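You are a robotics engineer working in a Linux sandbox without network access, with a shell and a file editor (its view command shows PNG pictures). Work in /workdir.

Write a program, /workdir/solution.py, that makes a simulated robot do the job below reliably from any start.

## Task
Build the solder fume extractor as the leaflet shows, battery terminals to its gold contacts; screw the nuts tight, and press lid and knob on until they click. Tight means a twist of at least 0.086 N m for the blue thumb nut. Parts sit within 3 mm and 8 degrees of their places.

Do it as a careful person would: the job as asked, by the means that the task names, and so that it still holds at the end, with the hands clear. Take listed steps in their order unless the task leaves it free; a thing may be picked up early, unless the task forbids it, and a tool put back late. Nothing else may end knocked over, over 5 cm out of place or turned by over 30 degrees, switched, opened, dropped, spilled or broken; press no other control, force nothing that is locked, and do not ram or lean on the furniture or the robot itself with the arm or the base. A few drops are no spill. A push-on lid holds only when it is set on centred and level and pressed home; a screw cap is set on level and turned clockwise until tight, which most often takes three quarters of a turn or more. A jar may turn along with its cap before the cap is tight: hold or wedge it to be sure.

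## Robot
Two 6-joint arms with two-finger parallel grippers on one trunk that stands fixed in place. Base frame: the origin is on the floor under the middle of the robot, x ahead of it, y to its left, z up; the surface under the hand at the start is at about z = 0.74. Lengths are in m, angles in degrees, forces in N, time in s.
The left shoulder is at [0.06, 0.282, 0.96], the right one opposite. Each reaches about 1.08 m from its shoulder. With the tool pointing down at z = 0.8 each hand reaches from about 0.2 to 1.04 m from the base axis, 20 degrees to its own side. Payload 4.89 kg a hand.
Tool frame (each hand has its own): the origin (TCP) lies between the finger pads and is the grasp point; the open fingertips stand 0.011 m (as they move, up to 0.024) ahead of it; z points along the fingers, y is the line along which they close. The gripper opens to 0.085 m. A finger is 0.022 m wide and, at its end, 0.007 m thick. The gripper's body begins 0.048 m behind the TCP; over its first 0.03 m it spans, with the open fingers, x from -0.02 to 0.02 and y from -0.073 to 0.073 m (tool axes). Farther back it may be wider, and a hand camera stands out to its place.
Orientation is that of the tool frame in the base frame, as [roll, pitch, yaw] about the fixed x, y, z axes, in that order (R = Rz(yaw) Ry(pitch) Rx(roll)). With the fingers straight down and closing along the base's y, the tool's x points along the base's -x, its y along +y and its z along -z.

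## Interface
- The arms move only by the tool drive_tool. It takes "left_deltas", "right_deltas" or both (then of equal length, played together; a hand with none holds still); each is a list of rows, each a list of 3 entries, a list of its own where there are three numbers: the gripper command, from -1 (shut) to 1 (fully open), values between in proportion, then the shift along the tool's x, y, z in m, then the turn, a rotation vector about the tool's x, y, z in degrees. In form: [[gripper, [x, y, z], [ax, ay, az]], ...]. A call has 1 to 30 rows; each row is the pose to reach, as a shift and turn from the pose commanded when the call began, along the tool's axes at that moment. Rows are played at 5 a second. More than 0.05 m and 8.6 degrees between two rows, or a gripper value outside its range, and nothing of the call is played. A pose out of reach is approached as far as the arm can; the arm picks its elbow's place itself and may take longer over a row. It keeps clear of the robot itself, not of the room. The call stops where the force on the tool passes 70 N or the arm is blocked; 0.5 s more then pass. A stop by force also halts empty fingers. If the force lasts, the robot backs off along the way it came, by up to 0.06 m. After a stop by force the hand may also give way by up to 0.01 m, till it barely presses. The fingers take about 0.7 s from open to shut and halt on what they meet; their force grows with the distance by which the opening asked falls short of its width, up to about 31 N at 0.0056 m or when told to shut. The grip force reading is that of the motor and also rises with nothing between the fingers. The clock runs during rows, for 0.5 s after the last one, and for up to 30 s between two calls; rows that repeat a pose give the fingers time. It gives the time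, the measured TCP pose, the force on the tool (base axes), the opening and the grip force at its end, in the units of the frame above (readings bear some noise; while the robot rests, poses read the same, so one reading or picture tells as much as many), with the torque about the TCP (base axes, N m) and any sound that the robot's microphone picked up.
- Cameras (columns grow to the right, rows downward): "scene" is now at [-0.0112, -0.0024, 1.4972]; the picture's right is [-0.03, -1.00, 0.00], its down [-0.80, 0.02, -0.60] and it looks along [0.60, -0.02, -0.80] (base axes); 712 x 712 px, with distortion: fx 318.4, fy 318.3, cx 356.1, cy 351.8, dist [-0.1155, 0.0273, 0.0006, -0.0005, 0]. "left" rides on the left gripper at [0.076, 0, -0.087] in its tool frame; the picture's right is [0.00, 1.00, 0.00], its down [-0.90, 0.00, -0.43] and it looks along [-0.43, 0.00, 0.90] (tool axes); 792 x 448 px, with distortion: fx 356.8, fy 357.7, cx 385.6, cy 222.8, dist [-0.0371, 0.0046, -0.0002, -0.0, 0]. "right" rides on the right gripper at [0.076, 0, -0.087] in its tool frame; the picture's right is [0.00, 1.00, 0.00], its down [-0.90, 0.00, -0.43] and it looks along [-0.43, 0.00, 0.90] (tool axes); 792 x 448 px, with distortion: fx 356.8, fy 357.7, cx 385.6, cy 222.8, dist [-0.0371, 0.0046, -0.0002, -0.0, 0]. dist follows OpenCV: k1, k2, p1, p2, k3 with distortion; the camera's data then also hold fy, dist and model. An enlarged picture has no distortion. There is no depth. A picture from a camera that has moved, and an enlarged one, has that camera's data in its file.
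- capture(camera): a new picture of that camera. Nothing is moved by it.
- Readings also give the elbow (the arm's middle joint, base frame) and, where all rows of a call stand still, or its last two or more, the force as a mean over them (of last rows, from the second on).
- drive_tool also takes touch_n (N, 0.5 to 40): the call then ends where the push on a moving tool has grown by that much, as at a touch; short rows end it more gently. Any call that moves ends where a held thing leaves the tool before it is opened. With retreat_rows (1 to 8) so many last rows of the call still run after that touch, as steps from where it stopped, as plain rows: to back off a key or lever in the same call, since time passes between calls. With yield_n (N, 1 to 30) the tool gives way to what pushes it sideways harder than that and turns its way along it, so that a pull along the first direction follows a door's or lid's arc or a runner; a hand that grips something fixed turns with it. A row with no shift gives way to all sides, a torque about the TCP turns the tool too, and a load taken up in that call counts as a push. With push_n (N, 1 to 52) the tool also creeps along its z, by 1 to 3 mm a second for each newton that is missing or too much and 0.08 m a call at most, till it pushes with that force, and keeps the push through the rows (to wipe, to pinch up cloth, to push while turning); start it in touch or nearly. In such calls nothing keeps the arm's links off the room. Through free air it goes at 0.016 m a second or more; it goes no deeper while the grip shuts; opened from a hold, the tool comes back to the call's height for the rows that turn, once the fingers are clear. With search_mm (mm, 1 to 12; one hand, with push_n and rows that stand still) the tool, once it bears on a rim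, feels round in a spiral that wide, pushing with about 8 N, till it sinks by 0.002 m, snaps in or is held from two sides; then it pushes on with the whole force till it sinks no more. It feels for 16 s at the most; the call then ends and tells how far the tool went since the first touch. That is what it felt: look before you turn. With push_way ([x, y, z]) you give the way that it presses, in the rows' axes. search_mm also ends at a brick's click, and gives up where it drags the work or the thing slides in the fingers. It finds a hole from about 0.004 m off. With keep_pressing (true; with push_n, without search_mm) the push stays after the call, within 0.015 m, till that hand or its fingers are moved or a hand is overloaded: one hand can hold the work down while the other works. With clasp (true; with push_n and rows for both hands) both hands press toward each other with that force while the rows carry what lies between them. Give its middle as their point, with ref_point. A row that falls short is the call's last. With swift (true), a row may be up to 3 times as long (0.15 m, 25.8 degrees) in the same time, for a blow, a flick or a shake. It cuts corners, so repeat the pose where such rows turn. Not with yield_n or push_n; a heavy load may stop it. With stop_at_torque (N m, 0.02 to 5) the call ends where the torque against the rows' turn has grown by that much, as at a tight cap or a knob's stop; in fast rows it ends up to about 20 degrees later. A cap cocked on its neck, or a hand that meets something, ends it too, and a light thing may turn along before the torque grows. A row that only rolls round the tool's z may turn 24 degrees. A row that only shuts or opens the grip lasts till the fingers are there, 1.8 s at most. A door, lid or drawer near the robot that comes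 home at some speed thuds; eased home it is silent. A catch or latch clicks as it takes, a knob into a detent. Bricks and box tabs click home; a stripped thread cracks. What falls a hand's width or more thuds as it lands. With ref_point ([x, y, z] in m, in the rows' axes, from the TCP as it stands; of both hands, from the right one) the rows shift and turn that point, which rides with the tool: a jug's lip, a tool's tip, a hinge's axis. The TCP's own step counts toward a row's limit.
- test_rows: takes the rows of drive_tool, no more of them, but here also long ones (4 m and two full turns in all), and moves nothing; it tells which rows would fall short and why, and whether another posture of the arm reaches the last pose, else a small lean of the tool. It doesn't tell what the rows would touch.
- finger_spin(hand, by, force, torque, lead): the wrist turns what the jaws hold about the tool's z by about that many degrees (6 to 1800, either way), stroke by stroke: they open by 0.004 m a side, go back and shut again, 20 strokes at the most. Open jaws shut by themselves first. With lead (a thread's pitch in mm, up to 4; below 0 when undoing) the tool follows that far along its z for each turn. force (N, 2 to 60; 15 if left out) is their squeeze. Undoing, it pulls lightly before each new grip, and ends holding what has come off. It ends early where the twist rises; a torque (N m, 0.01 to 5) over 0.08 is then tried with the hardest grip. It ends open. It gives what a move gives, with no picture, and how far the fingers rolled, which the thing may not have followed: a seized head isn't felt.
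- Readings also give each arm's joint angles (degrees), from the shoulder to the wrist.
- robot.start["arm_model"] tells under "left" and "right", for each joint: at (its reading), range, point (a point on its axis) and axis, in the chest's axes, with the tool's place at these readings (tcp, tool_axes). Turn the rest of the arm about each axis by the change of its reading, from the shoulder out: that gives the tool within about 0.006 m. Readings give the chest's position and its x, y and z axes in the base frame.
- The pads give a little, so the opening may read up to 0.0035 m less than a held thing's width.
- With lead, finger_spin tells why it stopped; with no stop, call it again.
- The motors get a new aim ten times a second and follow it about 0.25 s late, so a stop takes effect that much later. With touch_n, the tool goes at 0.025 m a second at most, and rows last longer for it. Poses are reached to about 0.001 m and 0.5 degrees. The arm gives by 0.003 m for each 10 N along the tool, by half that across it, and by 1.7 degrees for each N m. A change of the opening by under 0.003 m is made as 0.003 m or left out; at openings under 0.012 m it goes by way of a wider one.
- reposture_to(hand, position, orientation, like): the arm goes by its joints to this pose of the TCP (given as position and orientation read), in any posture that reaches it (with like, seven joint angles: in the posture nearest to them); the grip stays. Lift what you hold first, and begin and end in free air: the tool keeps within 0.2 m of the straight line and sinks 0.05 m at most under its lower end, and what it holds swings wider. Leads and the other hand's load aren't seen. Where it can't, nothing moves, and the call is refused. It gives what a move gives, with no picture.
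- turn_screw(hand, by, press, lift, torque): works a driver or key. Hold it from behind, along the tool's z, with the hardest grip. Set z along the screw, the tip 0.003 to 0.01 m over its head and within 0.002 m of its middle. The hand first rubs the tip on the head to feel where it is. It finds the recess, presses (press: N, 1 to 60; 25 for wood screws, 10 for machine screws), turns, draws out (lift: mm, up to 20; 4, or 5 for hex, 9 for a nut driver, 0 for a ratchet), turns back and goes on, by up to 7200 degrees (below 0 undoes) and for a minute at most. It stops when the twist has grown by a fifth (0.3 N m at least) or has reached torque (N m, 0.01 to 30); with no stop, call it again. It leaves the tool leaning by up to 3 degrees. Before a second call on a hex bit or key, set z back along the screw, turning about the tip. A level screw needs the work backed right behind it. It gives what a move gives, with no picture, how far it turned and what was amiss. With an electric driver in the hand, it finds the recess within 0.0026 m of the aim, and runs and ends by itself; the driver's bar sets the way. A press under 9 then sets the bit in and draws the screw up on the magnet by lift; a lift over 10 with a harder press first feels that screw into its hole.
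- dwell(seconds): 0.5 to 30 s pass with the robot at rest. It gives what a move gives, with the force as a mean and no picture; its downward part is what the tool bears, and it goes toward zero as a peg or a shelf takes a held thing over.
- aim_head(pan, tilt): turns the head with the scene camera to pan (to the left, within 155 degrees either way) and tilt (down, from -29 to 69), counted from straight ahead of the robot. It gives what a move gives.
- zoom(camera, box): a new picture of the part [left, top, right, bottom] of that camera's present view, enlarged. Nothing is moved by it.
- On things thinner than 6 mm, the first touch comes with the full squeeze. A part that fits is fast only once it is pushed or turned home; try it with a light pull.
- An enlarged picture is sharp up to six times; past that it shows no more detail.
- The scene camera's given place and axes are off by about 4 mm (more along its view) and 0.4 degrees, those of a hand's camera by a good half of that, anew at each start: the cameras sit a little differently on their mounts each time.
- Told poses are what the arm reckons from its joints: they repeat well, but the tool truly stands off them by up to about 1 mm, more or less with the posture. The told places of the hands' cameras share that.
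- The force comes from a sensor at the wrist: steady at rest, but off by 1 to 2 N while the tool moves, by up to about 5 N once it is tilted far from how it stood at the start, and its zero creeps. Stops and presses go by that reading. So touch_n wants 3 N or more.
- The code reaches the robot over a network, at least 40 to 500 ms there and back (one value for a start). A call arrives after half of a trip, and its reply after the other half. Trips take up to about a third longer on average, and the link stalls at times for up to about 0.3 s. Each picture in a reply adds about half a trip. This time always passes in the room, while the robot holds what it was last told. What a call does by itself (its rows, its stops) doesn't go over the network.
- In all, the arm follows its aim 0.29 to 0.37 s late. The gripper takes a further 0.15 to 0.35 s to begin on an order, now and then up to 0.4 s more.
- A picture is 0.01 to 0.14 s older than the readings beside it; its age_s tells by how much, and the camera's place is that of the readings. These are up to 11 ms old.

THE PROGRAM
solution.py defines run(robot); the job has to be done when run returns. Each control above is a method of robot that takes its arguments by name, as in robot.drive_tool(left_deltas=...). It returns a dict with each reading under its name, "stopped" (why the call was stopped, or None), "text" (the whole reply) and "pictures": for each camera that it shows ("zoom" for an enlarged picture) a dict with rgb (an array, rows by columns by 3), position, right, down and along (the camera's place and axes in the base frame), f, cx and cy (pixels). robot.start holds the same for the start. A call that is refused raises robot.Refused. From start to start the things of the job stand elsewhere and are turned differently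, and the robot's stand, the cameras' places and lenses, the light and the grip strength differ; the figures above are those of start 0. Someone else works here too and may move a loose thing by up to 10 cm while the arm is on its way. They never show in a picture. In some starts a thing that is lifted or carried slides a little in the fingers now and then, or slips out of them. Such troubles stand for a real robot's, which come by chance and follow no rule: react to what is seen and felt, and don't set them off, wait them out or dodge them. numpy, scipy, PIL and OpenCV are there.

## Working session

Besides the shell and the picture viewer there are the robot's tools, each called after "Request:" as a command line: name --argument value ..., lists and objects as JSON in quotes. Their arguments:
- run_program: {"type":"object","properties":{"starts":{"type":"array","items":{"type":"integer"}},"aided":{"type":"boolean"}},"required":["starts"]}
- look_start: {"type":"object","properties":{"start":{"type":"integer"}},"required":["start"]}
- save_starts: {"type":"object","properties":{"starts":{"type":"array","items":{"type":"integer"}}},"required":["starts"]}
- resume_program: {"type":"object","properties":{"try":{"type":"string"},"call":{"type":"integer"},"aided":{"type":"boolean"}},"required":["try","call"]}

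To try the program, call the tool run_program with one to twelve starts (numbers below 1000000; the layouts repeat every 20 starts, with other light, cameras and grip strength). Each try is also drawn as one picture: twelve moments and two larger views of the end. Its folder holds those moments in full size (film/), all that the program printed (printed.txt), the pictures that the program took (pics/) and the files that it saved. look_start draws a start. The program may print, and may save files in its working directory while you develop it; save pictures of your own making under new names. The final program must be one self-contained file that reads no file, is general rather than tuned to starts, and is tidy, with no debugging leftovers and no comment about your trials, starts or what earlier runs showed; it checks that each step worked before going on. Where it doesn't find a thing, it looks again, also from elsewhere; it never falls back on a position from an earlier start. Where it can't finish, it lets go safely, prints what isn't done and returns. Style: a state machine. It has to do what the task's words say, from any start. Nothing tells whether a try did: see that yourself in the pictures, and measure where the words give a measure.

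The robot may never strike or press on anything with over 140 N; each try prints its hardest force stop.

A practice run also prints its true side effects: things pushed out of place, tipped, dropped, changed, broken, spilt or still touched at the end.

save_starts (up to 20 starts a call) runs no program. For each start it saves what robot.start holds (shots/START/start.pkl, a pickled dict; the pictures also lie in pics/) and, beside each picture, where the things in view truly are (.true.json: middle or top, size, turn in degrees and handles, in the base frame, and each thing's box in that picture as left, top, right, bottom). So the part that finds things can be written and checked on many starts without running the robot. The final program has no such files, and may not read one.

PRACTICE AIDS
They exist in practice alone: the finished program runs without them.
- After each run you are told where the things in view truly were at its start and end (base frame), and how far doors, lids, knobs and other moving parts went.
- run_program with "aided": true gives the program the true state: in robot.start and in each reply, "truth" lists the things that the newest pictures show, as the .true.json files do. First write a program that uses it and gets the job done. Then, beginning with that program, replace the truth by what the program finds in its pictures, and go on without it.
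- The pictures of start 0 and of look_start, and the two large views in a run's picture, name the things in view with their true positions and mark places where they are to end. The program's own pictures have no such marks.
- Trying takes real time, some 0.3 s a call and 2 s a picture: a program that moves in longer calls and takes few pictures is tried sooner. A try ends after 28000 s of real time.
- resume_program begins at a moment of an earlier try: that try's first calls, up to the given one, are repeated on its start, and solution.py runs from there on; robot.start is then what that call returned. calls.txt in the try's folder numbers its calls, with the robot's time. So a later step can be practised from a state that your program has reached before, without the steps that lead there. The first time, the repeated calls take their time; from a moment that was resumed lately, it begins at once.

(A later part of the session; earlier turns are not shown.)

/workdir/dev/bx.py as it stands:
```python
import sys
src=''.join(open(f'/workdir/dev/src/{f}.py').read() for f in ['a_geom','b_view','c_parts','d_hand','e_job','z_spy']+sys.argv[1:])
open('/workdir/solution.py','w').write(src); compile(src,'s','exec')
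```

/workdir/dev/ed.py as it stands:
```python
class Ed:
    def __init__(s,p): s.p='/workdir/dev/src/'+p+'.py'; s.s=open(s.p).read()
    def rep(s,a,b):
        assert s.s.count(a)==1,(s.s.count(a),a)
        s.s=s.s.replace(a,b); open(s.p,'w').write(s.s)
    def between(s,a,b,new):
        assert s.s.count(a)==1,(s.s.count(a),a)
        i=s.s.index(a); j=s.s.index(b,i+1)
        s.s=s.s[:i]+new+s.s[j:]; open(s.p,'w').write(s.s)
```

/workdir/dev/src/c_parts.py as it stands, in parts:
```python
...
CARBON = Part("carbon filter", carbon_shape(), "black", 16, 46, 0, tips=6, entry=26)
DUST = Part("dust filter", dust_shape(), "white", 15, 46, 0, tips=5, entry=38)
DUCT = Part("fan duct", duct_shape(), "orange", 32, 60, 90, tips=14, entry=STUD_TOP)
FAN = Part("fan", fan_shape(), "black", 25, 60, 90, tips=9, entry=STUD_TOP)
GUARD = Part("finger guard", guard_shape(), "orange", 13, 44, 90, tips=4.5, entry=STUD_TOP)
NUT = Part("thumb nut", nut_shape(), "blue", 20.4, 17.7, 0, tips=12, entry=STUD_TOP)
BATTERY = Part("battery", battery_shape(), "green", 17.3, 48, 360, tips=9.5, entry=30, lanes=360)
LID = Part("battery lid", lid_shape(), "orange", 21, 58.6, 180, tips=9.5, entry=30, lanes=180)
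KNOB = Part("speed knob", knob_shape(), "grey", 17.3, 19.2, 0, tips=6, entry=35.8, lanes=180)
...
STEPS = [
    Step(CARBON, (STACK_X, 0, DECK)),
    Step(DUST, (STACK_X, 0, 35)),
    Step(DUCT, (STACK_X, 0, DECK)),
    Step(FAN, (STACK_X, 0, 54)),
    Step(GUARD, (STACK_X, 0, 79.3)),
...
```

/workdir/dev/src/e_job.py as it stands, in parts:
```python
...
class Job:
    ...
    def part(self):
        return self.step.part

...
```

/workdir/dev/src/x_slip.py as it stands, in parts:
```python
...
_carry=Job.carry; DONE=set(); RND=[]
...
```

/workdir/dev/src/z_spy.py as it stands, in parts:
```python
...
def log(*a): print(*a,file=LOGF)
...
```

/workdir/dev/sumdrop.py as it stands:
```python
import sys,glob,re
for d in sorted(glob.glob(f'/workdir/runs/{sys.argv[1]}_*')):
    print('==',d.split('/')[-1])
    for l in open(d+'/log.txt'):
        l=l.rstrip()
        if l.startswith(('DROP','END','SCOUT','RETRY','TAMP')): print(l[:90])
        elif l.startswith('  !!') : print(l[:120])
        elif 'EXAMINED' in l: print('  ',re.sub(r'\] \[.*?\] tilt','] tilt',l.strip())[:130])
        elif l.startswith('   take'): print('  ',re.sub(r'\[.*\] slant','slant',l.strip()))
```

```bash
cd /workdir/dev; python3 - <<'EOF'
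from ed import Ed
x=Ed('x_slip')
x.between("    rnd=RND[0]; n=len(job.todo)","    h=job.hand;","""    rnd=RND[0]; n=job.part.name
    if not PLAN:
        PLAN.extend(rnd.sample([p.name for p in (CARBON,DUST,DUCT,FAN,GUARD,NUT,BATTERY,LID,KNOB)],3)); log('PLAN',PLAN)
        job.todo=[s for s in job.todo if s not in STEPS[6:9]]
    if n in DONE or n not in PLAN: return _carry(job)
    DONE.add(n)
""")
x.rep("CHANCE=0.7; ONLY=None","PLAN=[]; LIMIT=6000")
EOF
python3 bx.py x_slip
```

```text
(no output)
```

Request:
run_program --starts '[84,85,86,87,88,89,90,91]' --aided true

```text
start 84: the program ran to its end; ended at 1025 s after 328 calls; force stops 0; side effects: none; picture: runs/020_start84/film.png
truly, at the start (base frame, m): extractor base middle [0.627, -0.042, 0.787], turned 6.0 degrees; carbon filter middle [0.662, -0.241, 0.752], turned -92.0 degrees; dust filter middle [0.66, -0.323, 0.751], turned -92.0 degrees; fan duct middle [0.559, 0.247, 0.76], turned -94.0 degrees; extractor fan middle [0.552, 0.154, 0.756], turned -94.0 degrees; finger guard middle [0.663, 0.239, 0.75], turned -94.0 degrees; nine volt battery middle [0.557, -0.227, 0.752], turned -92.0 degrees; battery lid middle [0.573, -0.298, 0.754], turned 130.0 degrees; speed knob middle [0.552, -0.353, 0.752], turned -92.0 degrees; blue thumb nut middle [0.629, 0.176, 0.754], turned -94.0 degrees; blue thumb nut middle [0.678, 0.172, 0.754], turned -94.0 degrees; blue thumb nut middle [0.625, 0.126, 0.754], turned -94.0 degrees; blue thumb nut middle [0.675, 0.122, 0.754], turned -94.0 degrees; fan parts tray middle [0.607, 0.196, 0.746], turned -94.0 degrees; filter parts tray middle [0.603, -0.291, 0.746], turned -92.0 degrees; fume extractor leaflet middle [0.866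, 0.011, 0.873], turned -91.0 degrees
truly, at the end (base frame, m): extractor base middle [0.626, -0.042, 0.787], turned 6.0 degrees; fan duct middle [0.585, -0.047, 0.778], turned -84.0 degrees; extractor fan middle [0.585, -0.047, 0.806], turned -84.0 degrees; finger guard middle [0.584, -0.048, 0.825], turned -84.0 degrees; battery lid middle [0.656, -0.039, 0.773], turned 6.0 degrees; speed knob middle [0.696, -0.035, 0.774], turned -86.0 degrees; blue thumb nut middle [0.629, 0.176, 0.754], turned -94.0 degrees; blue thumb nut middle [0.678, 0.172, 0.754], turned -94.0 degrees; blue thumb nut middle [0.562, -0.074, 0.832], turned -116.0 degrees; blue thumb nut middle [0.675, 0.122, 0.754], turned -94.0 degrees; orange workshop t-shirt middle [0.609, -0.539, 0.776], its own corners (two of the hem, then the upper outer ends) [[0.613, -0.458, 0.742], [0.632, -0.534, 0.741], [0.511, -0.555, 0.741], [0.682, -0.478, 0.743]], the middle of its top edge [0.557, -0.629, 0.742], 17% lying open; yellow plug middle [0.427, 0.635, 0.746], turned -90.0 degrees; filter parts tray middle [0.603, -0.291, 0.746], turned -92.0 degrees; fan parts tray middle [0.607, 0.197, 0.746], turned -94.0 degrees
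dust filter: let fall for practice
finger guard: let fall for practice
battery lid: let fall for practice
The fume extractor is built.

start 85: the program ran to its end; ended at 1539 s after 416 calls; force stops 0; side effects: none; picture: runs/020_start85/film.png
truly, at the start (base frame, m): extractor base middle [0.555, -0.053, 0.787], turned -22.0 degrees; carbon filter middle [0.657, -0.2, 0.752], turned -90.0 degrees; dust filter middle [0.657, -0.282, 0.751], turned -90.0 degrees; fan duct middle [0.547, 0.239, 0.76], turned -90.0 degrees; extractor fan middle [0.547, 0.145, 0.756], turned -90.0 degrees; finger guard middle [0.651, 0.239, 0.75], turned -90.0 degrees; nine volt battery middle [0.551, -0.19, 0.752], turned -90.0 degrees; battery lid middle [0.588, -0.26, 0.754], turned -112.0 degrees; speed knob middle [0.551, -0.316, 0.752], turned -90.0 degrees; blue thumb nut middle [0.622, 0.173, 0.754], turned -90.0 degrees; blue thumb nut middle [0.672, 0.173, 0.754], turned -90.0 degrees; blue thumb nut middle [0.622, 0.123, 0.754], turned -90.0 degrees; blue thumb nut middle [0.672, 0.123, 0.754], turned -90.0 degrees; filter parts tray middle [0.599, -0.252, 0.746], turned -90.0 degrees; fan parts tray middle [0.599, 0.192, 0.746], turned -90.0 degrees; fume extractor leaflet middle [0.863, -0.064, 0.873], turned -86.0 degrees
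truly, at the end (base frame, m): extractor base middle [0.555, -0.053, 0.787], turned -21.0 degrees; carbon filter middle [0.516, -0.038, 0.77], turned -119.0 degrees; dust filter middle [0.515, -0.038, 0.782], turned -112.0 degrees; fan duct middle [0.516, -0.039, 0.778], turned -112.0 degrees; extractor fan middle [0.516, -0.038, 0.806], turned -111.0 degrees; finger guard middle [0.515, -0.038, 0.825], turned -111.0 degrees; nine volt battery middle [0.582, -0.065, 0.77], turned -22.0 degrees; battery lid middle [0.583, -0.064, 0.773], turned 159.0 degrees; speed knob middle [0.62, -0.079, 0.774], turned -112.0 degrees; blue thumb nut middle [0.506, 0.262, 0.753], turned -177.0 degrees; blue thumb nut middle [0.672, 0.173, 0.754], turned -90.0 degrees; blue thumb nut middle [0.483, -0.052, 0.832], turned -172.0 degrees; blue thumb nut middle [0.672, 0.123, 0.754], turned -90.0 degrees; orange workshop t-shirt middle [0.609, -0.539, 0.776], its own corners (two of the hem, then the upper outer ends) [[0.613, -0.458, 0.742], [0.632, -0.534, 0.741], [0.511, -0.555, 0.741], [0.682, -0.478, 0.743]], the middle of its top edge [0.557, -0.629, 0.742], 17% lying open; yellow plug middle [0.427, 0.635, 0.746], turned -90.0 degrees; filter parts tray middle [0.599, -0.252, 0.746], turned -90.0 degrees
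fan duct: let fall for practice
fan: let fall for practice
thumb nut: let fall for practice
The fume extractor is built.

start 86: the program ran to its end; ended at 2153 s after 503 calls; force stops 0; side effects: none; picture: runs/020_start86/film.png
truly, at the start (base frame, m): extractor base middle [0.569, -0.074, 0.787], turned -154.0 degrees; carbon filter middle [0.664, -0.286, 0.752], turned -94.0 degrees; dust filter middle [0.659, -0.368, 0.751], turned -94.0 degrees; fan duct middle [0.549, 0.197, 0.76], turned -96.0 degrees; extractor fan middle [0.54, 0.104, 0.756], turned -96.0 degrees; finger guard middle [0.653, 0.187, 0.75], turned -96.0 degrees; nine volt battery middle [0.559, -0.269, 0.752], turned -94.0 degrees; battery lid middle [0.555, -0.333, 0.754], turned -94.0 degrees; speed knob middle [0.551, -0.395, 0.752], turned -94.0 degrees; blue thumb nut middle [0.617, 0.124, 0.754], turned -96.0 degrees; blue thumb nut middle [0.667, 0.119, 0.754], turned -96.0 degrees; blue thumb nut middle [0.612, 0.074, 0.754], turned -96.0 degrees; blue thumb nut middle [0.662, 0.069, 0.754], turned -96.0 degrees; fan parts tray middle [0.596, 0.145, 0.746], turned -96.0 degrees; filter parts tray middle [0.603, -0.334, 0.746], turned -94.0 degrees; fume extractor leaflet middle [0.854, -0.006, 0.873], turned -87.0 degrees
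truly, at the end (base frame, m): extractor base middle [0.569, -0.073, 0.787], turned -153.0 degrees; fan duct middle [0.607, -0.054, 0.778], turned -63.0 degrees; extractor fan middle [0.606, -0.054, 0.806], turned -63.0 degrees; finger guard middle [0.606, -0.055, 0.825], turned -63.0 degrees; battery lid middle [0.542, -0.087, 0.773], turned -153.0 degrees; speed knob middle [0.506, -0.105, 0.774], turned 41.0 degrees; blue thumb nut middle [0.617, 0.124, 0.754], turned -96.0 degrees; blue thumb nut middle [0.617, -0.021, 0.832], turned -98.0 degrees; blue thumb nut middle [0.612, 0.074, 0.754], turned -96.0 degrees; blue thumb nut middle [0.662, 0.069, 0.754], turned -96.0 degrees; orange workshop t-shirt middle [0.609, -0.589, 0.776], its own corners (two of the hem, then the upper outer ends) [[0.613, -0.508, 0.742], [0.632, -0.584, 0.741], [0.511, -0.605, 0.741], [0.682, -0.528, 0.743]], the middle of its top edge [0.557, -0.679, 0.742], 17% lying open; yellow plug middle [0.427, 0.585, 0.746], turned -90.0 degrees; filter parts tray middle [0.603, -0.334, 0.746], turned -94.0 degrees; fan parts tray middle [0.596, 0.145, 0.746], turned -96.0 degrees
fan duct: let fall for practice
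finger guard: a close look doesn't show it
battery lid: let fall for practice
speed knob: let fall for practice
The fume extractor is built.

start 87: the program ran to its end; ended at 1069 s after 196 calls; force stops 0; side effects: none; picture: runs/020_start87/film.png
truly, at the start (base frame, m): extractor base middle [0.62, -0.151, 0.787], turned 26.0 degrees; carbon filter middle [0.707, -0.344, 0.752], turned -98.0 degrees; dust filter middle [0.695, -0.425, 0.751], turned -98.0 degrees; fan duct middle [0.599, 0.136, 0.76], turned -89.0 degrees; extractor fan middle [0.601, 0.042, 0.756], turned -89.0 degrees; finger guard middle [0.703, 0.138, 0.75], turned -89.0 degrees; nine volt battery middle [0.641, -0.317, 0.752], turned -8.0 degrees; battery lid middle [0.594, -0.382, 0.754], turned -98.0 degrees; speed knob middle [0.585, -0.444, 0.752], turned -98.0 degrees; blue thumb nut middle [0.675, 0.072, 0.754], turned -89.0 degrees; blue thumb nut middle [0.725, 0.073, 0.754], turned -89.0 degrees; blue thumb nut middle [0.676, 0.022, 0.754], turned -89.0 degrees; blue thumb nut middle [0.726, 0.023, 0.754], turned -89.0 degrees; filter parts tray middle [0.642, -0.387, 0.746], turned -98.0 degrees; orange workshop t-shirt middle [0.659, -0.639, 0.776], its own corners (two of the hem, then the upper outer ends) [[0.663, -0.558, 0.742], [0.682, -0.634, 0.741], [0.561, -0.655, 0.741], [0.732, -0.578, 0.743]], the middle of its top edge [0.607, -0.729, 0.742], 17% lying open; fume extractor leaflet middle [0.895, -0.166, 0.873], turned -96.0 degrees
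truly, at the end (base frame, m): extractor base middle [0.62, -0.152, 0.787], turned 26.0 degrees; carbon filter middle [0.583, -0.17, 0.77], turned -74.0 degrees; dust filter middle [0.584, -0.171, 0.782], turned -72.0 degrees; fan duct middle [0.593, 0.033, 0.785], turned -80.0 degrees; extractor fan middle [0.601, 0.042, 0.756], turned -89.0 degrees; finger guard middle [0.703, 0.138, 0.75], turned -89.0 degrees; nine volt battery middle [0.641, -0.317, 0.752], turned -8.0 degrees; battery lid middle [0.594, -0.382, 0.754], turned -98.0 degrees; speed knob middle [0.585, -0.444, 0.752], turned -98.0 degrees; blue thumb nut middle [0.675, 0.072, 0.754], turned -89.0 degrees; blue thumb nut middle [0.725, 0.073, 0.754], turned -89.0 degrees; blue thumb nut middle [0.676, 0.022, 0.754], turned -89.0 degrees; blue thumb nut middle [0.726, 0.023, 0.754], turned -89.0 degrees; yellow plug middle [0.477, 0.535, 0.746], turned -90.0 degrees; filter parts tray middle [0.642, -0.387, 0.746], turned -98.0 degrees; orange workshop t-shirt middle [0.659, -0.639, 0.776], its own corners (two of the hem, then the upper outer ends) [[0.663, -0.558, 0.742], [0.682, -0.634, 0.741], [0.561, -0.655, 0.741], [0.732, -0.578, 0.743]], the middle of its top edge [0.607, -0.729, 0.742], 17% lying open
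fan duct: let fall for practice
fan duct: it is nowhere to be seen
Not done: fan duct, fan, finger guard, thumb nut, battery, battery lid, speed knob

start 88: the program ran to its end; ended at 1085 s after 411 calls; force stops 0; side effects: none; picture: runs/020_start88/film.png
truly, at the start (base frame, m): extractor base middle [0.638, -0.022, 0.787], turned -87.0 degrees; carbon filter middle [0.661, -0.217, 0.752], turned -89.0 degrees; dust filter middle [0.662, -0.299, 0.751], turned -89.0 degrees; fan duct middle [0.547, 0.239, 0.76], turned -90.0 degrees; extractor fan middle [0.547, 0.145, 0.756], turned -90.0 degrees; finger guard middle [0.651, 0.239, 0.75], turned -90.0 degrees; nine volt battery middle [0.554, -0.208, 0.752], turned -89.0 degrees; battery lid middle [0.555, -0.272, 0.754], turned -89.0 degrees; speed knob middle [0.556, -0.334, 0.752], turned -89.0 degrees; blue thumb nut middle [0.622, 0.173, 0.754], turned -90.0 degrees; blue thumb nut middle [0.672, 0.173, 0.754], turned -90.0 degrees; blue thumb nut middle [0.622, 0.123, 0.754], turned -90.0 degrees; blue thumb nut middle [0.672, 0.123, 0.754], turned -90.0 degrees; fan parts tray middle [0.599, 0.192, 0.746], turned -90.0 degrees; filter parts tray middle [0.603, -0.27, 0.746], turned -89.0 degrees; fume extractor leaflet middle [0.843, -0.088, 0.873], turned -94.0 degrees
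truly, at the end (base frame, m): extractor base middle [0.637, -0.021, 0.787], turned -87.0 degrees; fan duct middle [0.634, 0.021, 0.778], turned -87.0 degrees; extractor fan middle [0.635, 0.021, 0.806], turned -177.0 degrees; finger guard middle [0.635, 0.021, 0.825], turned -87.0 degrees; battery lid middle [0.638, -0.051, 0.773], turned -87.0 degrees; speed knob middle [0.64, -0.091, 0.774], turned -176.0 degrees; blue thumb nut middle [0.622, 0.173, 0.754], turned -90.0 degrees; blue thumb nut middle [0.672, 0.173, 0.754], turned -90.0 degrees; blue thumb nut middle [0.608, 0.044, 0.832], turned -117.0 degrees; blue thumb nut middle [0.672, 0.123, 0.754], turned -90.0 degrees; orange workshop t-shirt middle [0.609, -0.539, 0.776], its own corners (two of the hem, then the upper outer ends) [[0.613, -0.458, 0.742], [0.632, -0.534, 0.741], [0.511, -0.555, 0.741], [0.682, -0.478, 0.743]], the middle of its top edge [0.557, -0.629, 0.742], 17% lying open; yellow plug middle [0.427, 0.635, 0.746], turned -90.0 degrees; filter parts tray middle [0.603, -0.274, 0.746], turned -90.0 degrees; fan parts tray middle [0.599, 0.192, 0.746], turned -90.0 degrees
carbon filter: a close look doesn't show it
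carbon filter: let fall for practice
fan: let fall for practice
battery lid: let fall for practice
The fume extractor is built.

start 89: the program ran to its end; ended at 647 s after 253 calls; force stops 0; side effects: none; picture: runs/020_start89/film.png
truly, at the start (base frame, m): extractor base middle [0.66, -0.02, 0.787], turned -99.0 degrees; carbon filter middle [0.707, -0.2, 0.752], turned -90.0 degrees; dust filter middle [0.707, -0.282, 0.751], turned -90.0 degrees; fan duct middle [0.597, 0.239, 0.76], turned -90.0 degrees; extractor fan middle [0.597, 0.145, 0.756], turned -90.0 degrees; finger guard middle [0.701, 0.239, 0.75], turned -90.0 degrees; nine volt battery middle [0.615, -0.178, 0.752], turned 95.0 degrees; battery lid middle [0.601, -0.254, 0.754], turned -90.0 degrees; speed knob middle [0.601, -0.316, 0.752], turned -90.0 degrees; blue thumb nut middle [0.672, 0.173, 0.754], turned -90.0 degrees; blue thumb nut middle [0.722, 0.173, 0.754], turned -90.0 degrees; blue thumb nut middle [0.672, 0.123, 0.754], turned -90.0 degrees; blue thumb nut middle [0.722, 0.123, 0.754], turned -90.0 degrees; fan parts tray middle [0.649, 0.192, 0.746], turned -90.0 degrees; filter parts tray middle [0.649, -0.252, 0.746], turned -90.0 degrees; fume extractor leaflet middle [0.883, -0.038, 0.873], turned -88.0 degrees
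truly, at the end (base frame, m): extractor base middle [0.66, -0.02, 0.787], turned -98.0 degrees; fan duct middle [0.667, 0.022, 0.778], turned -98.0 degrees; extractor fan middle [0.667, 0.022, 0.806], turned -98.0 degrees; finger guard middle [0.667, 0.022, 0.825], turned -98.0 degrees; battery lid middle [0.656, -0.05, 0.773], turned 82.0 degrees; speed knob middle [0.65, -0.089, 0.774], turned -10.0 degrees; blue thumb nut middle [0.645, 0.05, 0.832], turned -134.0 degrees; blue thumb nut middle [0.722, 0.173, 0.754], turned -90.0 degrees; blue thumb nut middle [0.672, 0.123, 0.754], turned -90.0 degrees; blue thumb nut middle [0.722, 0.123, 0.754], turned -90.0 degrees; orange workshop t-shirt middle [0.659, -0.539, 0.776], its own corners (two of the hem, then the upper outer ends) [[0.663, -0.458, 0.742], [0.682, -0.534, 0.741], [0.561, -0.555, 0.741], [0.732, -0.478, 0.743]], the middle of its top edge [0.607, -0.629, 0.742], 17% lying open; yellow plug middle [0.477, 0.635, 0.746], turned -90.0 degrees; filter parts tray middle [0.649, -0.252, 0.746], turned -90.0 degrees; fan parts tray middle [0.649, 0.192, 0.746], turned -90.0 degrees
fan duct: let fall for practice
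battery: let fall for practice
battery lid: let fall for practice
The fume extractor is built.

start 90: the program ran to its end; ended at 902 s after 322 calls; force stops 0; side effects: none; picture: runs/020_start90/film.png
truly, at the start (base frame, m): extractor base middle [0.648, -0.034, 0.787], turned -165.0 degrees; carbon filter middle [0.712, -0.214, 0.752], turned -94.0 degrees; dust filter middle [0.706, -0.296, 0.751], turned -94.0 degrees; fan duct middle [0.597, 0.239, 0.76], turned -90.0 degrees; extractor fan middle [0.597, 0.145, 0.756], turned -90.0 degrees; finger guard middle [0.701, 0.239, 0.75], turned -90.0 degrees; nine volt battery middle [0.607, -0.196, 0.752], turned -94.0 degrees; battery lid middle [0.602, -0.26, 0.754], turned -94.0 degrees; speed knob middle [0.597, -0.322, 0.752], turned -94.0 degrees; blue thumb nut middle [0.672, 0.173, 0.754], turned -90.0 degrees; blue thumb nut middle [0.722, 0.173, 0.754], turned -90.0 degrees; blue thumb nut middle [0.672, 0.123, 0.754], turned -90.0 degrees; blue thumb nut middle [0.722, 0.123, 0.754], turned -90.0 degrees; filter parts tray middle [0.65, -0.262, 0.746], turned -94.0 degrees; fan parts tray middle [0.649, 0.192, 0.746], turned -90.0 degrees; orange workshop t-shirt middle [0.659, -0.539, 0.776], its own corners (two of the hem, then the upper outer ends) [[0.663, -0.458, 0.742], [0.682, -0.534, 0.741], [0.561, -0.555, 0.741], [0.732, -0.478, 0.743]], the middle of its top edge [0.607, -0.629, 0.742], 17% lying open
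truly, at the end (base frame, m): extractor base middle [0.648, -0.033, 0.787], turned -165.0 degrees; carbon filter middle [0.688, -0.021, 0.77], turned -79.0 degrees; fan duct middle [0.688, -0.022, 0.778], turned -75.0 degrees; extractor fan middle [0.688, -0.021, 0.806], turned -74.0 degrees; finger guard middle [0.688, -0.021, 0.825], turned -74.0 degrees; battery lid middle [0.619, -0.041, 0.773], turned -164.0 degrees; speed knob middle [0.58, -0.051, 0.774], turned -91.0 degrees; blue thumb nut middle [0.705, 0.009, 0.832], turned -104.0 degrees; blue thumb nut middle [0.722, 0.173, 0.754], turned -90.0 degrees; blue thumb nut middle [0.672, 0.123, 0.754], turned -90.0 degrees; blue thumb nut middle [0.722, 0.123, 0.754], turned -90.0 degrees; orange workshop t-shirt middle [0.659, -0.539, 0.776], its own corners (two of the hem, then the upper outer ends) [[0.663, -0.458, 0.742], [0.682, -0.534, 0.741], [0.561, -0.555, 0.741], [0.732, -0.478, 0.743]], the middle of its top edge [0.607, -0.629, 0.742], 17% lying open; yellow plug middle [0.477, 0.635, 0.746], turned -90.0 degrees; filter parts tray middle [0.65, -0.262, 0.746], turned -94.0 degrees; fan parts tray middle [0.649, 0.192, 0.746], turned -90.0 degrees
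dust filter: let fall for practice
battery: let fall for practice
speed knob: let fall for practice
The fume extractor is built.

start 91: the program ran to its end; ended at 2095 s after 470 calls; force stops 0; side effects: none; picture: runs/020_start91/film.png
truly, at the start (base frame, m): extractor base middle [0.663, -0.059, 0.787], turned -175.0 degrees; carbon filter middle [0.707, -0.25, 0.752], turned -90.0 degrees; dust filter middle [0.707, -0.332, 0.751], turned -90.0 degrees; fan duct middle [0.597, 0.189, 0.76], turned -90.0 degrees; extractor fan middle [0.597, 0.095, 0.756], turned -90.0 degrees; finger guard middle [0.701, 0.189, 0.75], turned -90.0 degrees; nine volt battery middle [0.642, -0.252, 0.752], turned -98.0 degrees; battery lid middle [0.601, -0.304, 0.754], turned -90.0 degrees; speed knob middle [0.601, -0.366, 0.752], turned -90.0 degrees; blue thumb nut middle [0.672, 0.123, 0.754], turned -90.0 degrees; blue thumb nut middle [0.722, 0.123, 0.754], turned -90.0 degrees; blue thumb nut middle [0.672, 0.073, 0.754], turned -90.0 degrees; blue thumb nut middle [0.722, 0.073, 0.754], turned -90.0 degrees; fan parts tray middle [0.649, 0.142, 0.746], turned -90.0 degrees; filter parts tray middle [0.649, -0.302, 0.746], turned -90.0 degrees; fume extractor leaflet middle [0.903, 0.012, 0.873], turned -87.0 degrees
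truly, at the end (base frame, m): extractor base middle [0.663, -0.057, 0.787], turned -175.0 degrees; carbon filter middle [0.705, -0.054, 0.77], turned -78.0 degrees; fan duct middle [0.704, -0.054, 0.778], turned -85.0 degrees; extractor fan middle [0.706, -0.054, 0.806], turned -175.0 degrees; finger guard middle [0.705, -0.054, 0.825], turned -85.0 degrees; battery lid middle [0.633, -0.06, 0.773], turned -175.0 degrees; speed knob middle [0.593, -0.064, 0.774], turned -87.0 degrees; blue thumb nut middle [0.672, 0.123, 0.754], turned -90.0 degrees; blue thumb nut middle [0.722, 0.123, 0.754], turned -90.0 degrees; blue thumb nut middle [0.728, -0.027, 0.832], turned -113.0 degrees; blue thumb nut middle [0.722, 0.073, 0.754], turned -90.0 degrees; yellow plug middle [0.477, 0.585, 0.746], turned -90.0 degrees; orange workshop t-shirt middle [0.659, -0.589, 0.776], its own corners (two of the hem, then the upper outer ends) [[0.663, -0.508, 0.742], [0.682, -0.584, 0.741], [0.561, -0.605, 0.741], [0.732, -0.528, 0.743]], the middle of its top edge [0.607, -0.679, 0.742], 17% lying open; filter parts tray middle [0.649, -0.302, 0.746], turned -90.0 degrees
fan: let fall for practice
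fan: the right hand was stopped: stopped in row 12 (right hand): the arm was blocked (forearm on something outside); the commanded pose is now the measured one
finger guard: let fall for practice
speed knob: let fall for practice
The fume extractor is built.
```

```bash
cd /workdir/dev; python3 sumdrop.py 020 | head -150; wc -l src/*.py
```

```text
== 020_start84
DROP dust filter call 54 [ 660. -322.  883.]
   EXAMINED 65 0.99 [ 665.4 -299.6  744.6] tilt 2 truth d 1.4 tilt 0 at [0.666, -0.299, 0.751] real 429
DROP finger guard call 160 [585. -45. 875.]
DROP battery lid call 241 [656. -40. 881.]
   EXAMINED 251 0.26 [646.1 -49.5 792. ] tilt 11 truth d 30.4 tilt 8 at [0.656, -0.036, 0.776] real 1691
   EXAMINED 255 0.65 [655.8 -38.1 765.4] tilt 8 truth d 0.7 tilt 8 at [0.656, -0.036, 0.776] real 1997
   take right slant 8 yaw 6 width 58.7 rest tilt 0 room 5.9 tray 0
   EXAMINED 275 0.90 [436.2 -43.6 739.7] tilt 0 truth d 1.0 tilt 0 at [0.437, -0.043, 0.75] real 2443
END 0 left; t 1024.8 real 2604
== 020_start85
DROP fan duct call 93 [516. -38. 842.]
DROP fan call 110 [516. -36. 882.]
   EXAMINED 120 0.12 [470.5 -16.8 758.6] tilt 79 truth d 148.1 tilt 90 at [0.335, -0.003, 0.77] real 712
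   EXAMINED 124 0.19 [464.6 -28.5 794.7] tilt 58 truth d 145.8 tilt 90 at [0.335, -0.003, 0.77] real 765
   EXAMINED 128 0.10 [548.5 -65.9 822.3] tilt 102 truth d 219.5 tilt 90 at [0.335, -0.003, 0.77] real 869
   EXAMINED 139 0.21 [562.3 -65.3 787.7] tilt 88 truth d 248.8 tilt 90 at [0.335, -0.003, 0.77] real 1574
   EXAMINED 143 0.26 [556.6 -78.1 827.7] tilt 103 truth d 228.5 tilt 90 at [0.335, -0.003, 0.77] real 1744
   EXAMINED 147 0.17 [542.3 -67.  842.5] tilt 118 truth d 216.6 tilt 90 at [0.335, -0.003, 0.77] real 1862
   EXAMINED 153 0.38 [600.6 -72.6 816.5] tilt 108 truth d 266.2 tilt 90 at [0.335, -0.003, 0.77] real 2383
   EXAMINED 157 0.27 [ 520.6 -131.8  821.1] tilt 75 truth d 228.7 tilt 90 at [0.335, -0.003, 0.77] real 2488
   EXAMINED 166 0.42 [492.1 -88.6 837. ] tilt 117 truth d 190.5 tilt 90 at [0.335, -0.003, 0.77] real 2898
   EXAMINED 170 0.31 [581.2 -77.4 799.8] tilt 118 truth d 247.4 tilt 90 at [0.335, -0.003, 0.77] real 3004
   EXAMINED 174 0.22 [573.4 -88.2 811.1] tilt 119 truth d 244.9 tilt 90 at [0.335, -0.003, 0.77] real 3106
   EXAMINED 180 0.26 [476.2 -29.7 800.3] tilt 117 truth d 135.7 tilt 90 at [0.335, -0.003, 0.77] real 3282
   EXAMINED 184 0.12 [484.8 -17.3 743.7] tilt 119 truth d 143.6 tilt 90 at [0.335, -0.003, 0.77] real 3326
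   EXAMINED 188 0.66 [335.6  10.4 770.5] tilt 90 truth d 1.4 tilt 90 at [0.335, -0.003, 0.77] real 3424
   take right slant 30 yaw 83 width 59.7 rest tilt 0 room 50.1 tray 0
   EXAMINED 209 0.95 [366.  -50.7 740. ] tilt 1 truth d 0.6 tilt 0 at [0.366, -0.051, 0.752] real 3653
DROP thumb nut call 275 [622. 175. 848.]
   EXAMINED 286 0.53 [622.6 124.5 744.9] tilt 2 truth d 1.8 tilt 0 at [0.622, 0.123, 0.754] real 3824
TAMP speed knob call 406 t 1514 real 4275
END 0 left; t 1538.7 real 4310
== 020_start86
DROP fan duct call 94 [551. 196. 852.]
   EXAMINED 105 0.99 [548.5 194.9 744.5] tilt 1 truth d 1.4 tilt 0 at [0.548, 0.196, 0.76] real 580
  !! Trouble("a close look doesn't show it")
DROP battery lid call 274 [543. -86. 874.]
   EXAMINED 284 0.76 [536.8 -73.3 771.2] tilt 17 truth d 0.5 tilt 17 at [0.535, -0.071, 0.781] real 1755
   take right slant 17 yaw 29 width 58.7 rest tilt 0 room 8.7 tray 0
   EXAMINED 305 0.85 [380.7 -71.2 739.6] tilt 1 truth d 1.0 tilt 0 at [0.38, -0.072, 0.75] real 2120
DROP speed knob call 341 [ 525. -222.  879.]
   EXAMINED 352 0.87 [ 525.  -208.   757.8] tilt 180 truth d 1.5 tilt 180 at [0.525, -0.209, 0.748] real 2579
   take right slant 20 yaw -65 width 20.0 rest tilt 90 room 9.6 tray 1
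   EXAMINED 372 0.44 [368.  -71.7 751.3] tilt 65 truth d 5.9 tilt 92 at [0.379, -0.071, 0.75] real 2858
   EXAMINED 376 0.18 [484.5 -51.5 785.2] tilt 95 truth d 115.4 tilt 92 at [0.379, -0.071, 0.75] real 2984
   EXAMINED 380 0.22 [554.5  33.2 736.8] tilt 64 truth d 209.0 tilt 92 at [0.379, -0.071, 0.75] real 3083
   EXAMINED 391 0.39 [370.  -72.  748.1] tilt 49 truth d 4.5 tilt 92 at [0.379, -0.071, 0.75] real 3540
   EXAMINED 397 0.23 [503.9 -28.5 760.5] tilt 48 truth d 134.0 tilt 92 at [0.379, -0.071, 0.75] real 3697
   EXAMINED 401 0.29 [651.8 -42.5 829.2] tilt 113 truth d 277.4 tilt 92 at [0.379, -0.071, 0.75] real 3741
   EXAMINED 405 0.29 [ 521.8 -246.6  744.8] tilt 76 truth d 219.2 tilt 92 at [0.379, -0.071, 0.75] real 3823
   EXAMINED 412 0.14 [535.2 -26.9 840.3] tilt 47 truth d 190.6 tilt 92 at [0.379, -0.071, 0.75] real 3953
   EXAMINED 416 0.36 [622.7  78.9 749.4] tilt 39 truth d 280.8 tilt 92 at [0.379, -0.071, 0.75] real 4023
   EXAMINED 420 0.07 [496.5 -54.8 763.4] tilt 119 truth d 117.2 tilt 92 at [0.379, -0.071, 0.75] real 4111
   EXAMINED 427 0.10 [ 512.  -139.5  769.4] tilt 107 truth d 146.5 tilt 92 at [0.379, -0.071, 0.75] real 4263
   EXAMINED 431 0.30 [ 515.5 -246.2  784.5] tilt 81 truth d 218.4 tilt 92 at [0.379, -0.071, 0.75] real 4334
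   EXAMINED 435 0.27 [ 747.7 -164.8  741.6] tilt 63 truth d 387.9 tilt 92 at [0.379, -0.071, 0.75] real 4405
   EXAMINED 441 0.39 [388.7 -71.7 742.2] tilt 100 truth d 9.4 tilt 92 at [0.379, -0.071, 0.75] real 4528
   EXAMINED 445 0.14 [485.4 -71.  784.2] tilt 86 truth d 108.4 tilt 92 at [0.379, -0.071, 0.75] real 4584
   EXAMINED 449 0.12 [525.1 -39.3 767.2] tilt 117 truth d 148.5 tilt 92 at [0.379, -0.071, 0.75] real 4644
   EXAMINED 455 0.60 [379.3 -78.7 750.6] tilt 92 truth d 1.1 tilt 92 at [0.379, -0.071, 0.75] real 4746
   take right slant 22 yaw -91 width 18.9 rest tilt 0 room 34.8 tray 0
   EXAMINED 475 0.79 [380.5 -72.2 739.7] tilt 0 truth d 1.0 tilt 0 at [0.38, -0.073, 0.748] real 4917
END 0 left; t 2152.8 real 4994
== 020_start87
DROP fan duct call 94 [594.  23. 877.]
   EXAMINED 105 0.25 [559.9  22.4 750.7] tilt 57 truth d 33.6 tilt 0 at [0.593, 0.033, 0.785] real 513
   EXAMINED 116 0.25 [589.5 -15.5 786.4] tilt 60 truth d 36.0 tilt 0 at [0.593, 0.033, 0.785] real 758
   EXAMINED 120 0.24 [683.7 135.8 744.4] tilt 14 truth d 141.0 tilt 0 at [0.593, 0.033, 0.785] real 840
   EXAMINED 124 0.28 [711.2 141.1 757. ] tilt 92 truth d 151.3 tilt 0 at [0.593, 0.033, 0.785] real 939
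   EXAMINED 131 0.22 [585.9   7.3 804.9] tilt 119 truth d 42.0 tilt 0 at [0.593, 0.033, 0.785] real 1062
   EXAMINED 137 0.26 [702.7 159.9 779.5] tilt 105 truth d 156.9 tilt 0 at [0.593, 0.033, 0.785] real 1405
   EXAMINED 141 0.32 [705.8 135.5 761.4] tilt 102 truth d 143.7 tilt 0 at [0.593, 0.033, 0.785] real 1545
   EXAMINED 146 0.24 [675.8 143.6 760.5] tilt 81 truth d 149.5 tilt 0 at [0.593, 0.033, 0.785] real 1668
   EXAMINED 153 0.34 [ 594.5 -400.2  762.8] tilt 89 truth d 418.0 tilt 0 at [0.593, 0.033, 0.785] real 1859
   EXAMINED 159 0.18 [563.7  26.1 761.7] tilt 56 truth d 23.5 tilt 0 at [0.593, 0.033, 0.785] real 2011
   EXAMINED 165 0.16 [ 571.  -387.3  765.5] tilt 75 truth d 405.8 tilt 0 at [0.593, 0.033, 0.785] real 2145
   EXAMINED 171 0.22 [597.9  -2.4 768.6] tilt 71 truth d 23.6 tilt 0 at [0.593, 0.033, 0.785] real 2368
   EXAMINED 175 0.26 [589.3 -17.6 786.2] tilt 59 truth d 38.4 tilt 0 at [0.593, 0.033, 0.785] real 2473
   EXAMINED 179 0.15 [588.7  75.  803.9] tilt 77 truth d 35.9 tilt 0 at [0.593, 0.033, 0.785] real 2543
   EXAMINED 185 0.13 [ 580.8 -364.9  751.4] tilt 57 truth d 401.3 tilt 0 at [0.593, 0.033, 0.785] real 2652
   EXAMINED 195 0.22 [ 570.1 -418.   792.7] tilt 63 truth d 437.7 tilt 0 at [0.593, 0.033, 0.785] real 2911
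END 7 left; t 1069.2 real 2930
== 020_start88
  !! Trouble("a close look doesn't show it")
DROP carbon filter call 46 [638.  21. 774.]
RETRY fan duct call 117 t 242 real 482
DROP fan call 146 [622.  40. 882.]
   EXAMINED 156 0.33 [665.5  22.5 830.8] tilt 117 truth d 14.6 tilt 88 at [0.642, 0.03, 0.823] real 864
   EXAMINED 160 0.70 [629.6  29.4 823.3] tilt 88 truth d 1.3 tilt 88 at [0.642, 0.03, 0.823] real 993
   take left slant 23 yaw 179 width 59.7 rest tilt 0 room 5.7 tray 0
   EXAMINED 182 0.99 [449.7 -25.  740.2] tilt 0 truth d 1.4 tilt 0 at [0.449, -0.024, 0.752] real 1454
DROP battery lid call 305 [ 556. -277.  854.]
   EXAMINED 316 0.95 [ 555.2 -276.8  744. ] tilt 1 truth d 1.3 tilt 0 at [0.554, -0.277, 0.754] real 2498
RETRY speed knob call 372 t 1024 real 2656
RETRY speed knob call 378 t 1031 real 2676
TAMP speed knob call 401 t 1062 real 2759
END 0 left; t 1085.3 real 2791
== 020_start89
DROP fan duct call 89 [669.  22. 842.]
DROP battery call 191 [656. -49. 856.]
DROP battery lid call 209 [655. -48. 855.]
TAMP battery lid call 215 t 568 real 862
END 0 left; t 646.7 real 972
== 020_start90
DROP dust filter call 54 [ 694. -105.  883.]
   EXAMINED 65 0.98 [ 699.9 -105.9  739.7] tilt 1 truth d 0.8 tilt 0 at [0.699, -0.106, 0.747] real 418
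DROP battery call 227 [ 608. -179.  879.]
   EXAMINED 238 0.91 [ 599.1 -193.5  743.5] tilt 0 truth d 1.2 tilt 0 at [0.598, -0.193, 0.752] real 1521
DROP speed knob call 307 [581. -52. 880.]
TAMP speed knob call 313 t 874 real 1737
END 0 left; t 901.3 real 1770
== 020_start91
DROP fan call 117 [689. -34. 882.]
   EXAMINED 127 0.23 [736.5 -30.1 815.8] tilt 73 truth d 36.5 tilt 90 at [0.712, -0.029, 0.824] real 788
   EXAMINED 131 0.14 [731.4 -26.9 805. ] tilt 78 truth d 31.4 tilt 90 at [0.712, -0.029, 0.824] real 862
   EXAMINED 135 0.32 [652.4 -48.3 835.4] tilt 76 truth d 62.5 tilt 90 at [0.712, -0.029, 0.824] real 990
   EXAMINED 146 0.29 [646.6 -14.2 852.9] tilt 119 truth d 68.5 tilt 90 at [0.712, -0.029, 0.824] real 1794
   EXAMINED 150 0.05 [595.8 -51.9 812.1] tilt 75 truth d 117.0 tilt 90 at [0.712, -0.029, 0.824] real 1945
   EXAMINED 156 0.15 [722.2   4.2 783.7] tilt 62 truth d 48.0 tilt 90 at [0.712, -0.029, 0.824] real 2417
   EXAMINED 160 0.31 [698.5  42.4 742.2] tilt 92 truth d 118.3 tilt 90 at [0.712, -0.029, 0.824] real 2511
   EXAMINED 166 0.00 None   real 2539
   EXAMINED 173 0.11 [665.4  28.9 789.6] tilt 101 truth d 74.9 tilt 90 at [0.712, -0.029, 0.824] real 2784
   EXAMINED 177 0.23 [638.9 -32.9 795.5] tilt 77 truth d 78.4 tilt 90 at [0.712, -0.029, 0.824] real 2890
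   EXAMINED 184 0.13 [685.2 -68.7 807.4] tilt 76 truth d 43.9 tilt 90 at [0.712, -0.029, 0.824] real 3111
   EXAMINED 188 0.16 [676.2 -75.3 821.8] tilt 74 truth d 52.3 tilt 90 at [0.712, -0.029, 0.824] real 3171
   EXAMINED 192 0.21 [ 662.2 -136.   799.4] tilt 75 truth d 109.2 tilt 90 at [0.712, -0.029, 0.824] real 3264
   EXAMINED 198 0.16 [599.8  -9.  808.5] tilt 106 truth d 114.0 tilt 90 at [0.712, -0.029, 0.824] real 3443
   EXAMINED 203 0.00 None   real 3461
   EXAMINED 210 0.24 [576.1 -80.4 748.6] tilt 76 truth d 152.0 tilt 90 at [0.712, -0.029, 0.824] real 3615
   EXAMINED 214 0.25 [607.3 -97.6 788.9] tilt 118 truth d 137.1 tilt 90 at [0.712, -0.029, 0.824] real 3700
   EXAMINED 220 0.28 [648.8 -19.4 854.9] tilt 102 truth d 69.1 tilt 90 at [0.712, -0.029, 0.824] real 3896
   EXAMINED 224 0.20 [635.5 -52.9 807.5] tilt 88 truth d 70.2 tilt 90 at [0.712, -0.029, 0.824] real 3969
   EXAMINED 230 0.38 [725.9 -42.  868.7] tilt 107 truth d 43.0 tilt 90 at [0.712, -0.029, 0.824] real 4177
   EXAMINED 234 0.11 [655.7 -99.  787. ] tilt 120 truth d 92.2 tilt 90 at [0.712, -0.029, 0.824] real 4248
   EXAMINED 238 0.00 None   real 4271
   EXAMINED 248 0.33 [ 595.9 -402.   743.2] tilt 90 truth d 387.2 tilt 90 at [0.712, -0.029, 0.824] real 4410
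  !! Trouble('the right hand was stopped: stopped in row 12 (right hand): the arm was blocked (forearm on something outs
   EXAMINED 260 0.80 [699.3 -31.8 823.9] tilt 90 truth d 0.5 tilt 90 at [0.712, -0.029, 0.824] real 4602
   take left slant 20 yaw -168 width 59.7 rest tilt 0 room 7.4 tray 0
   EXAMINED 281 0.98 [473.4 -66.2 739.5] tilt 0 truth d 0.8 tilt 0 at [0.473, -0.067, 0.752] real 4760
DROP finger guard call 320 [701. 190. 829.]
   EXAMINED 331 0.87 [701.2 190.4 744.2] tilt 0 truth d 0.8 tilt 0 at [0.701, 0.19, 0.75] real 4958
DROP speed knob call 454 [593. -63. 820.]
TAMP speed knob call 460 t 2068 real 5568
END 0 left; t 2094.8 real 5604
   261 src/a_geom.py
   369 src/b_view.py
   168 src/c_parts.py
   219 src/d_hand.py
   689 src/e_job.py
   109 src/e_proto.py
    68 src/x_drop.py
    31 src/x_gather.py
    37 src/x_ins.py
    30 src/x_slip.py
   124 src/z_spy.py
  2105 total
```

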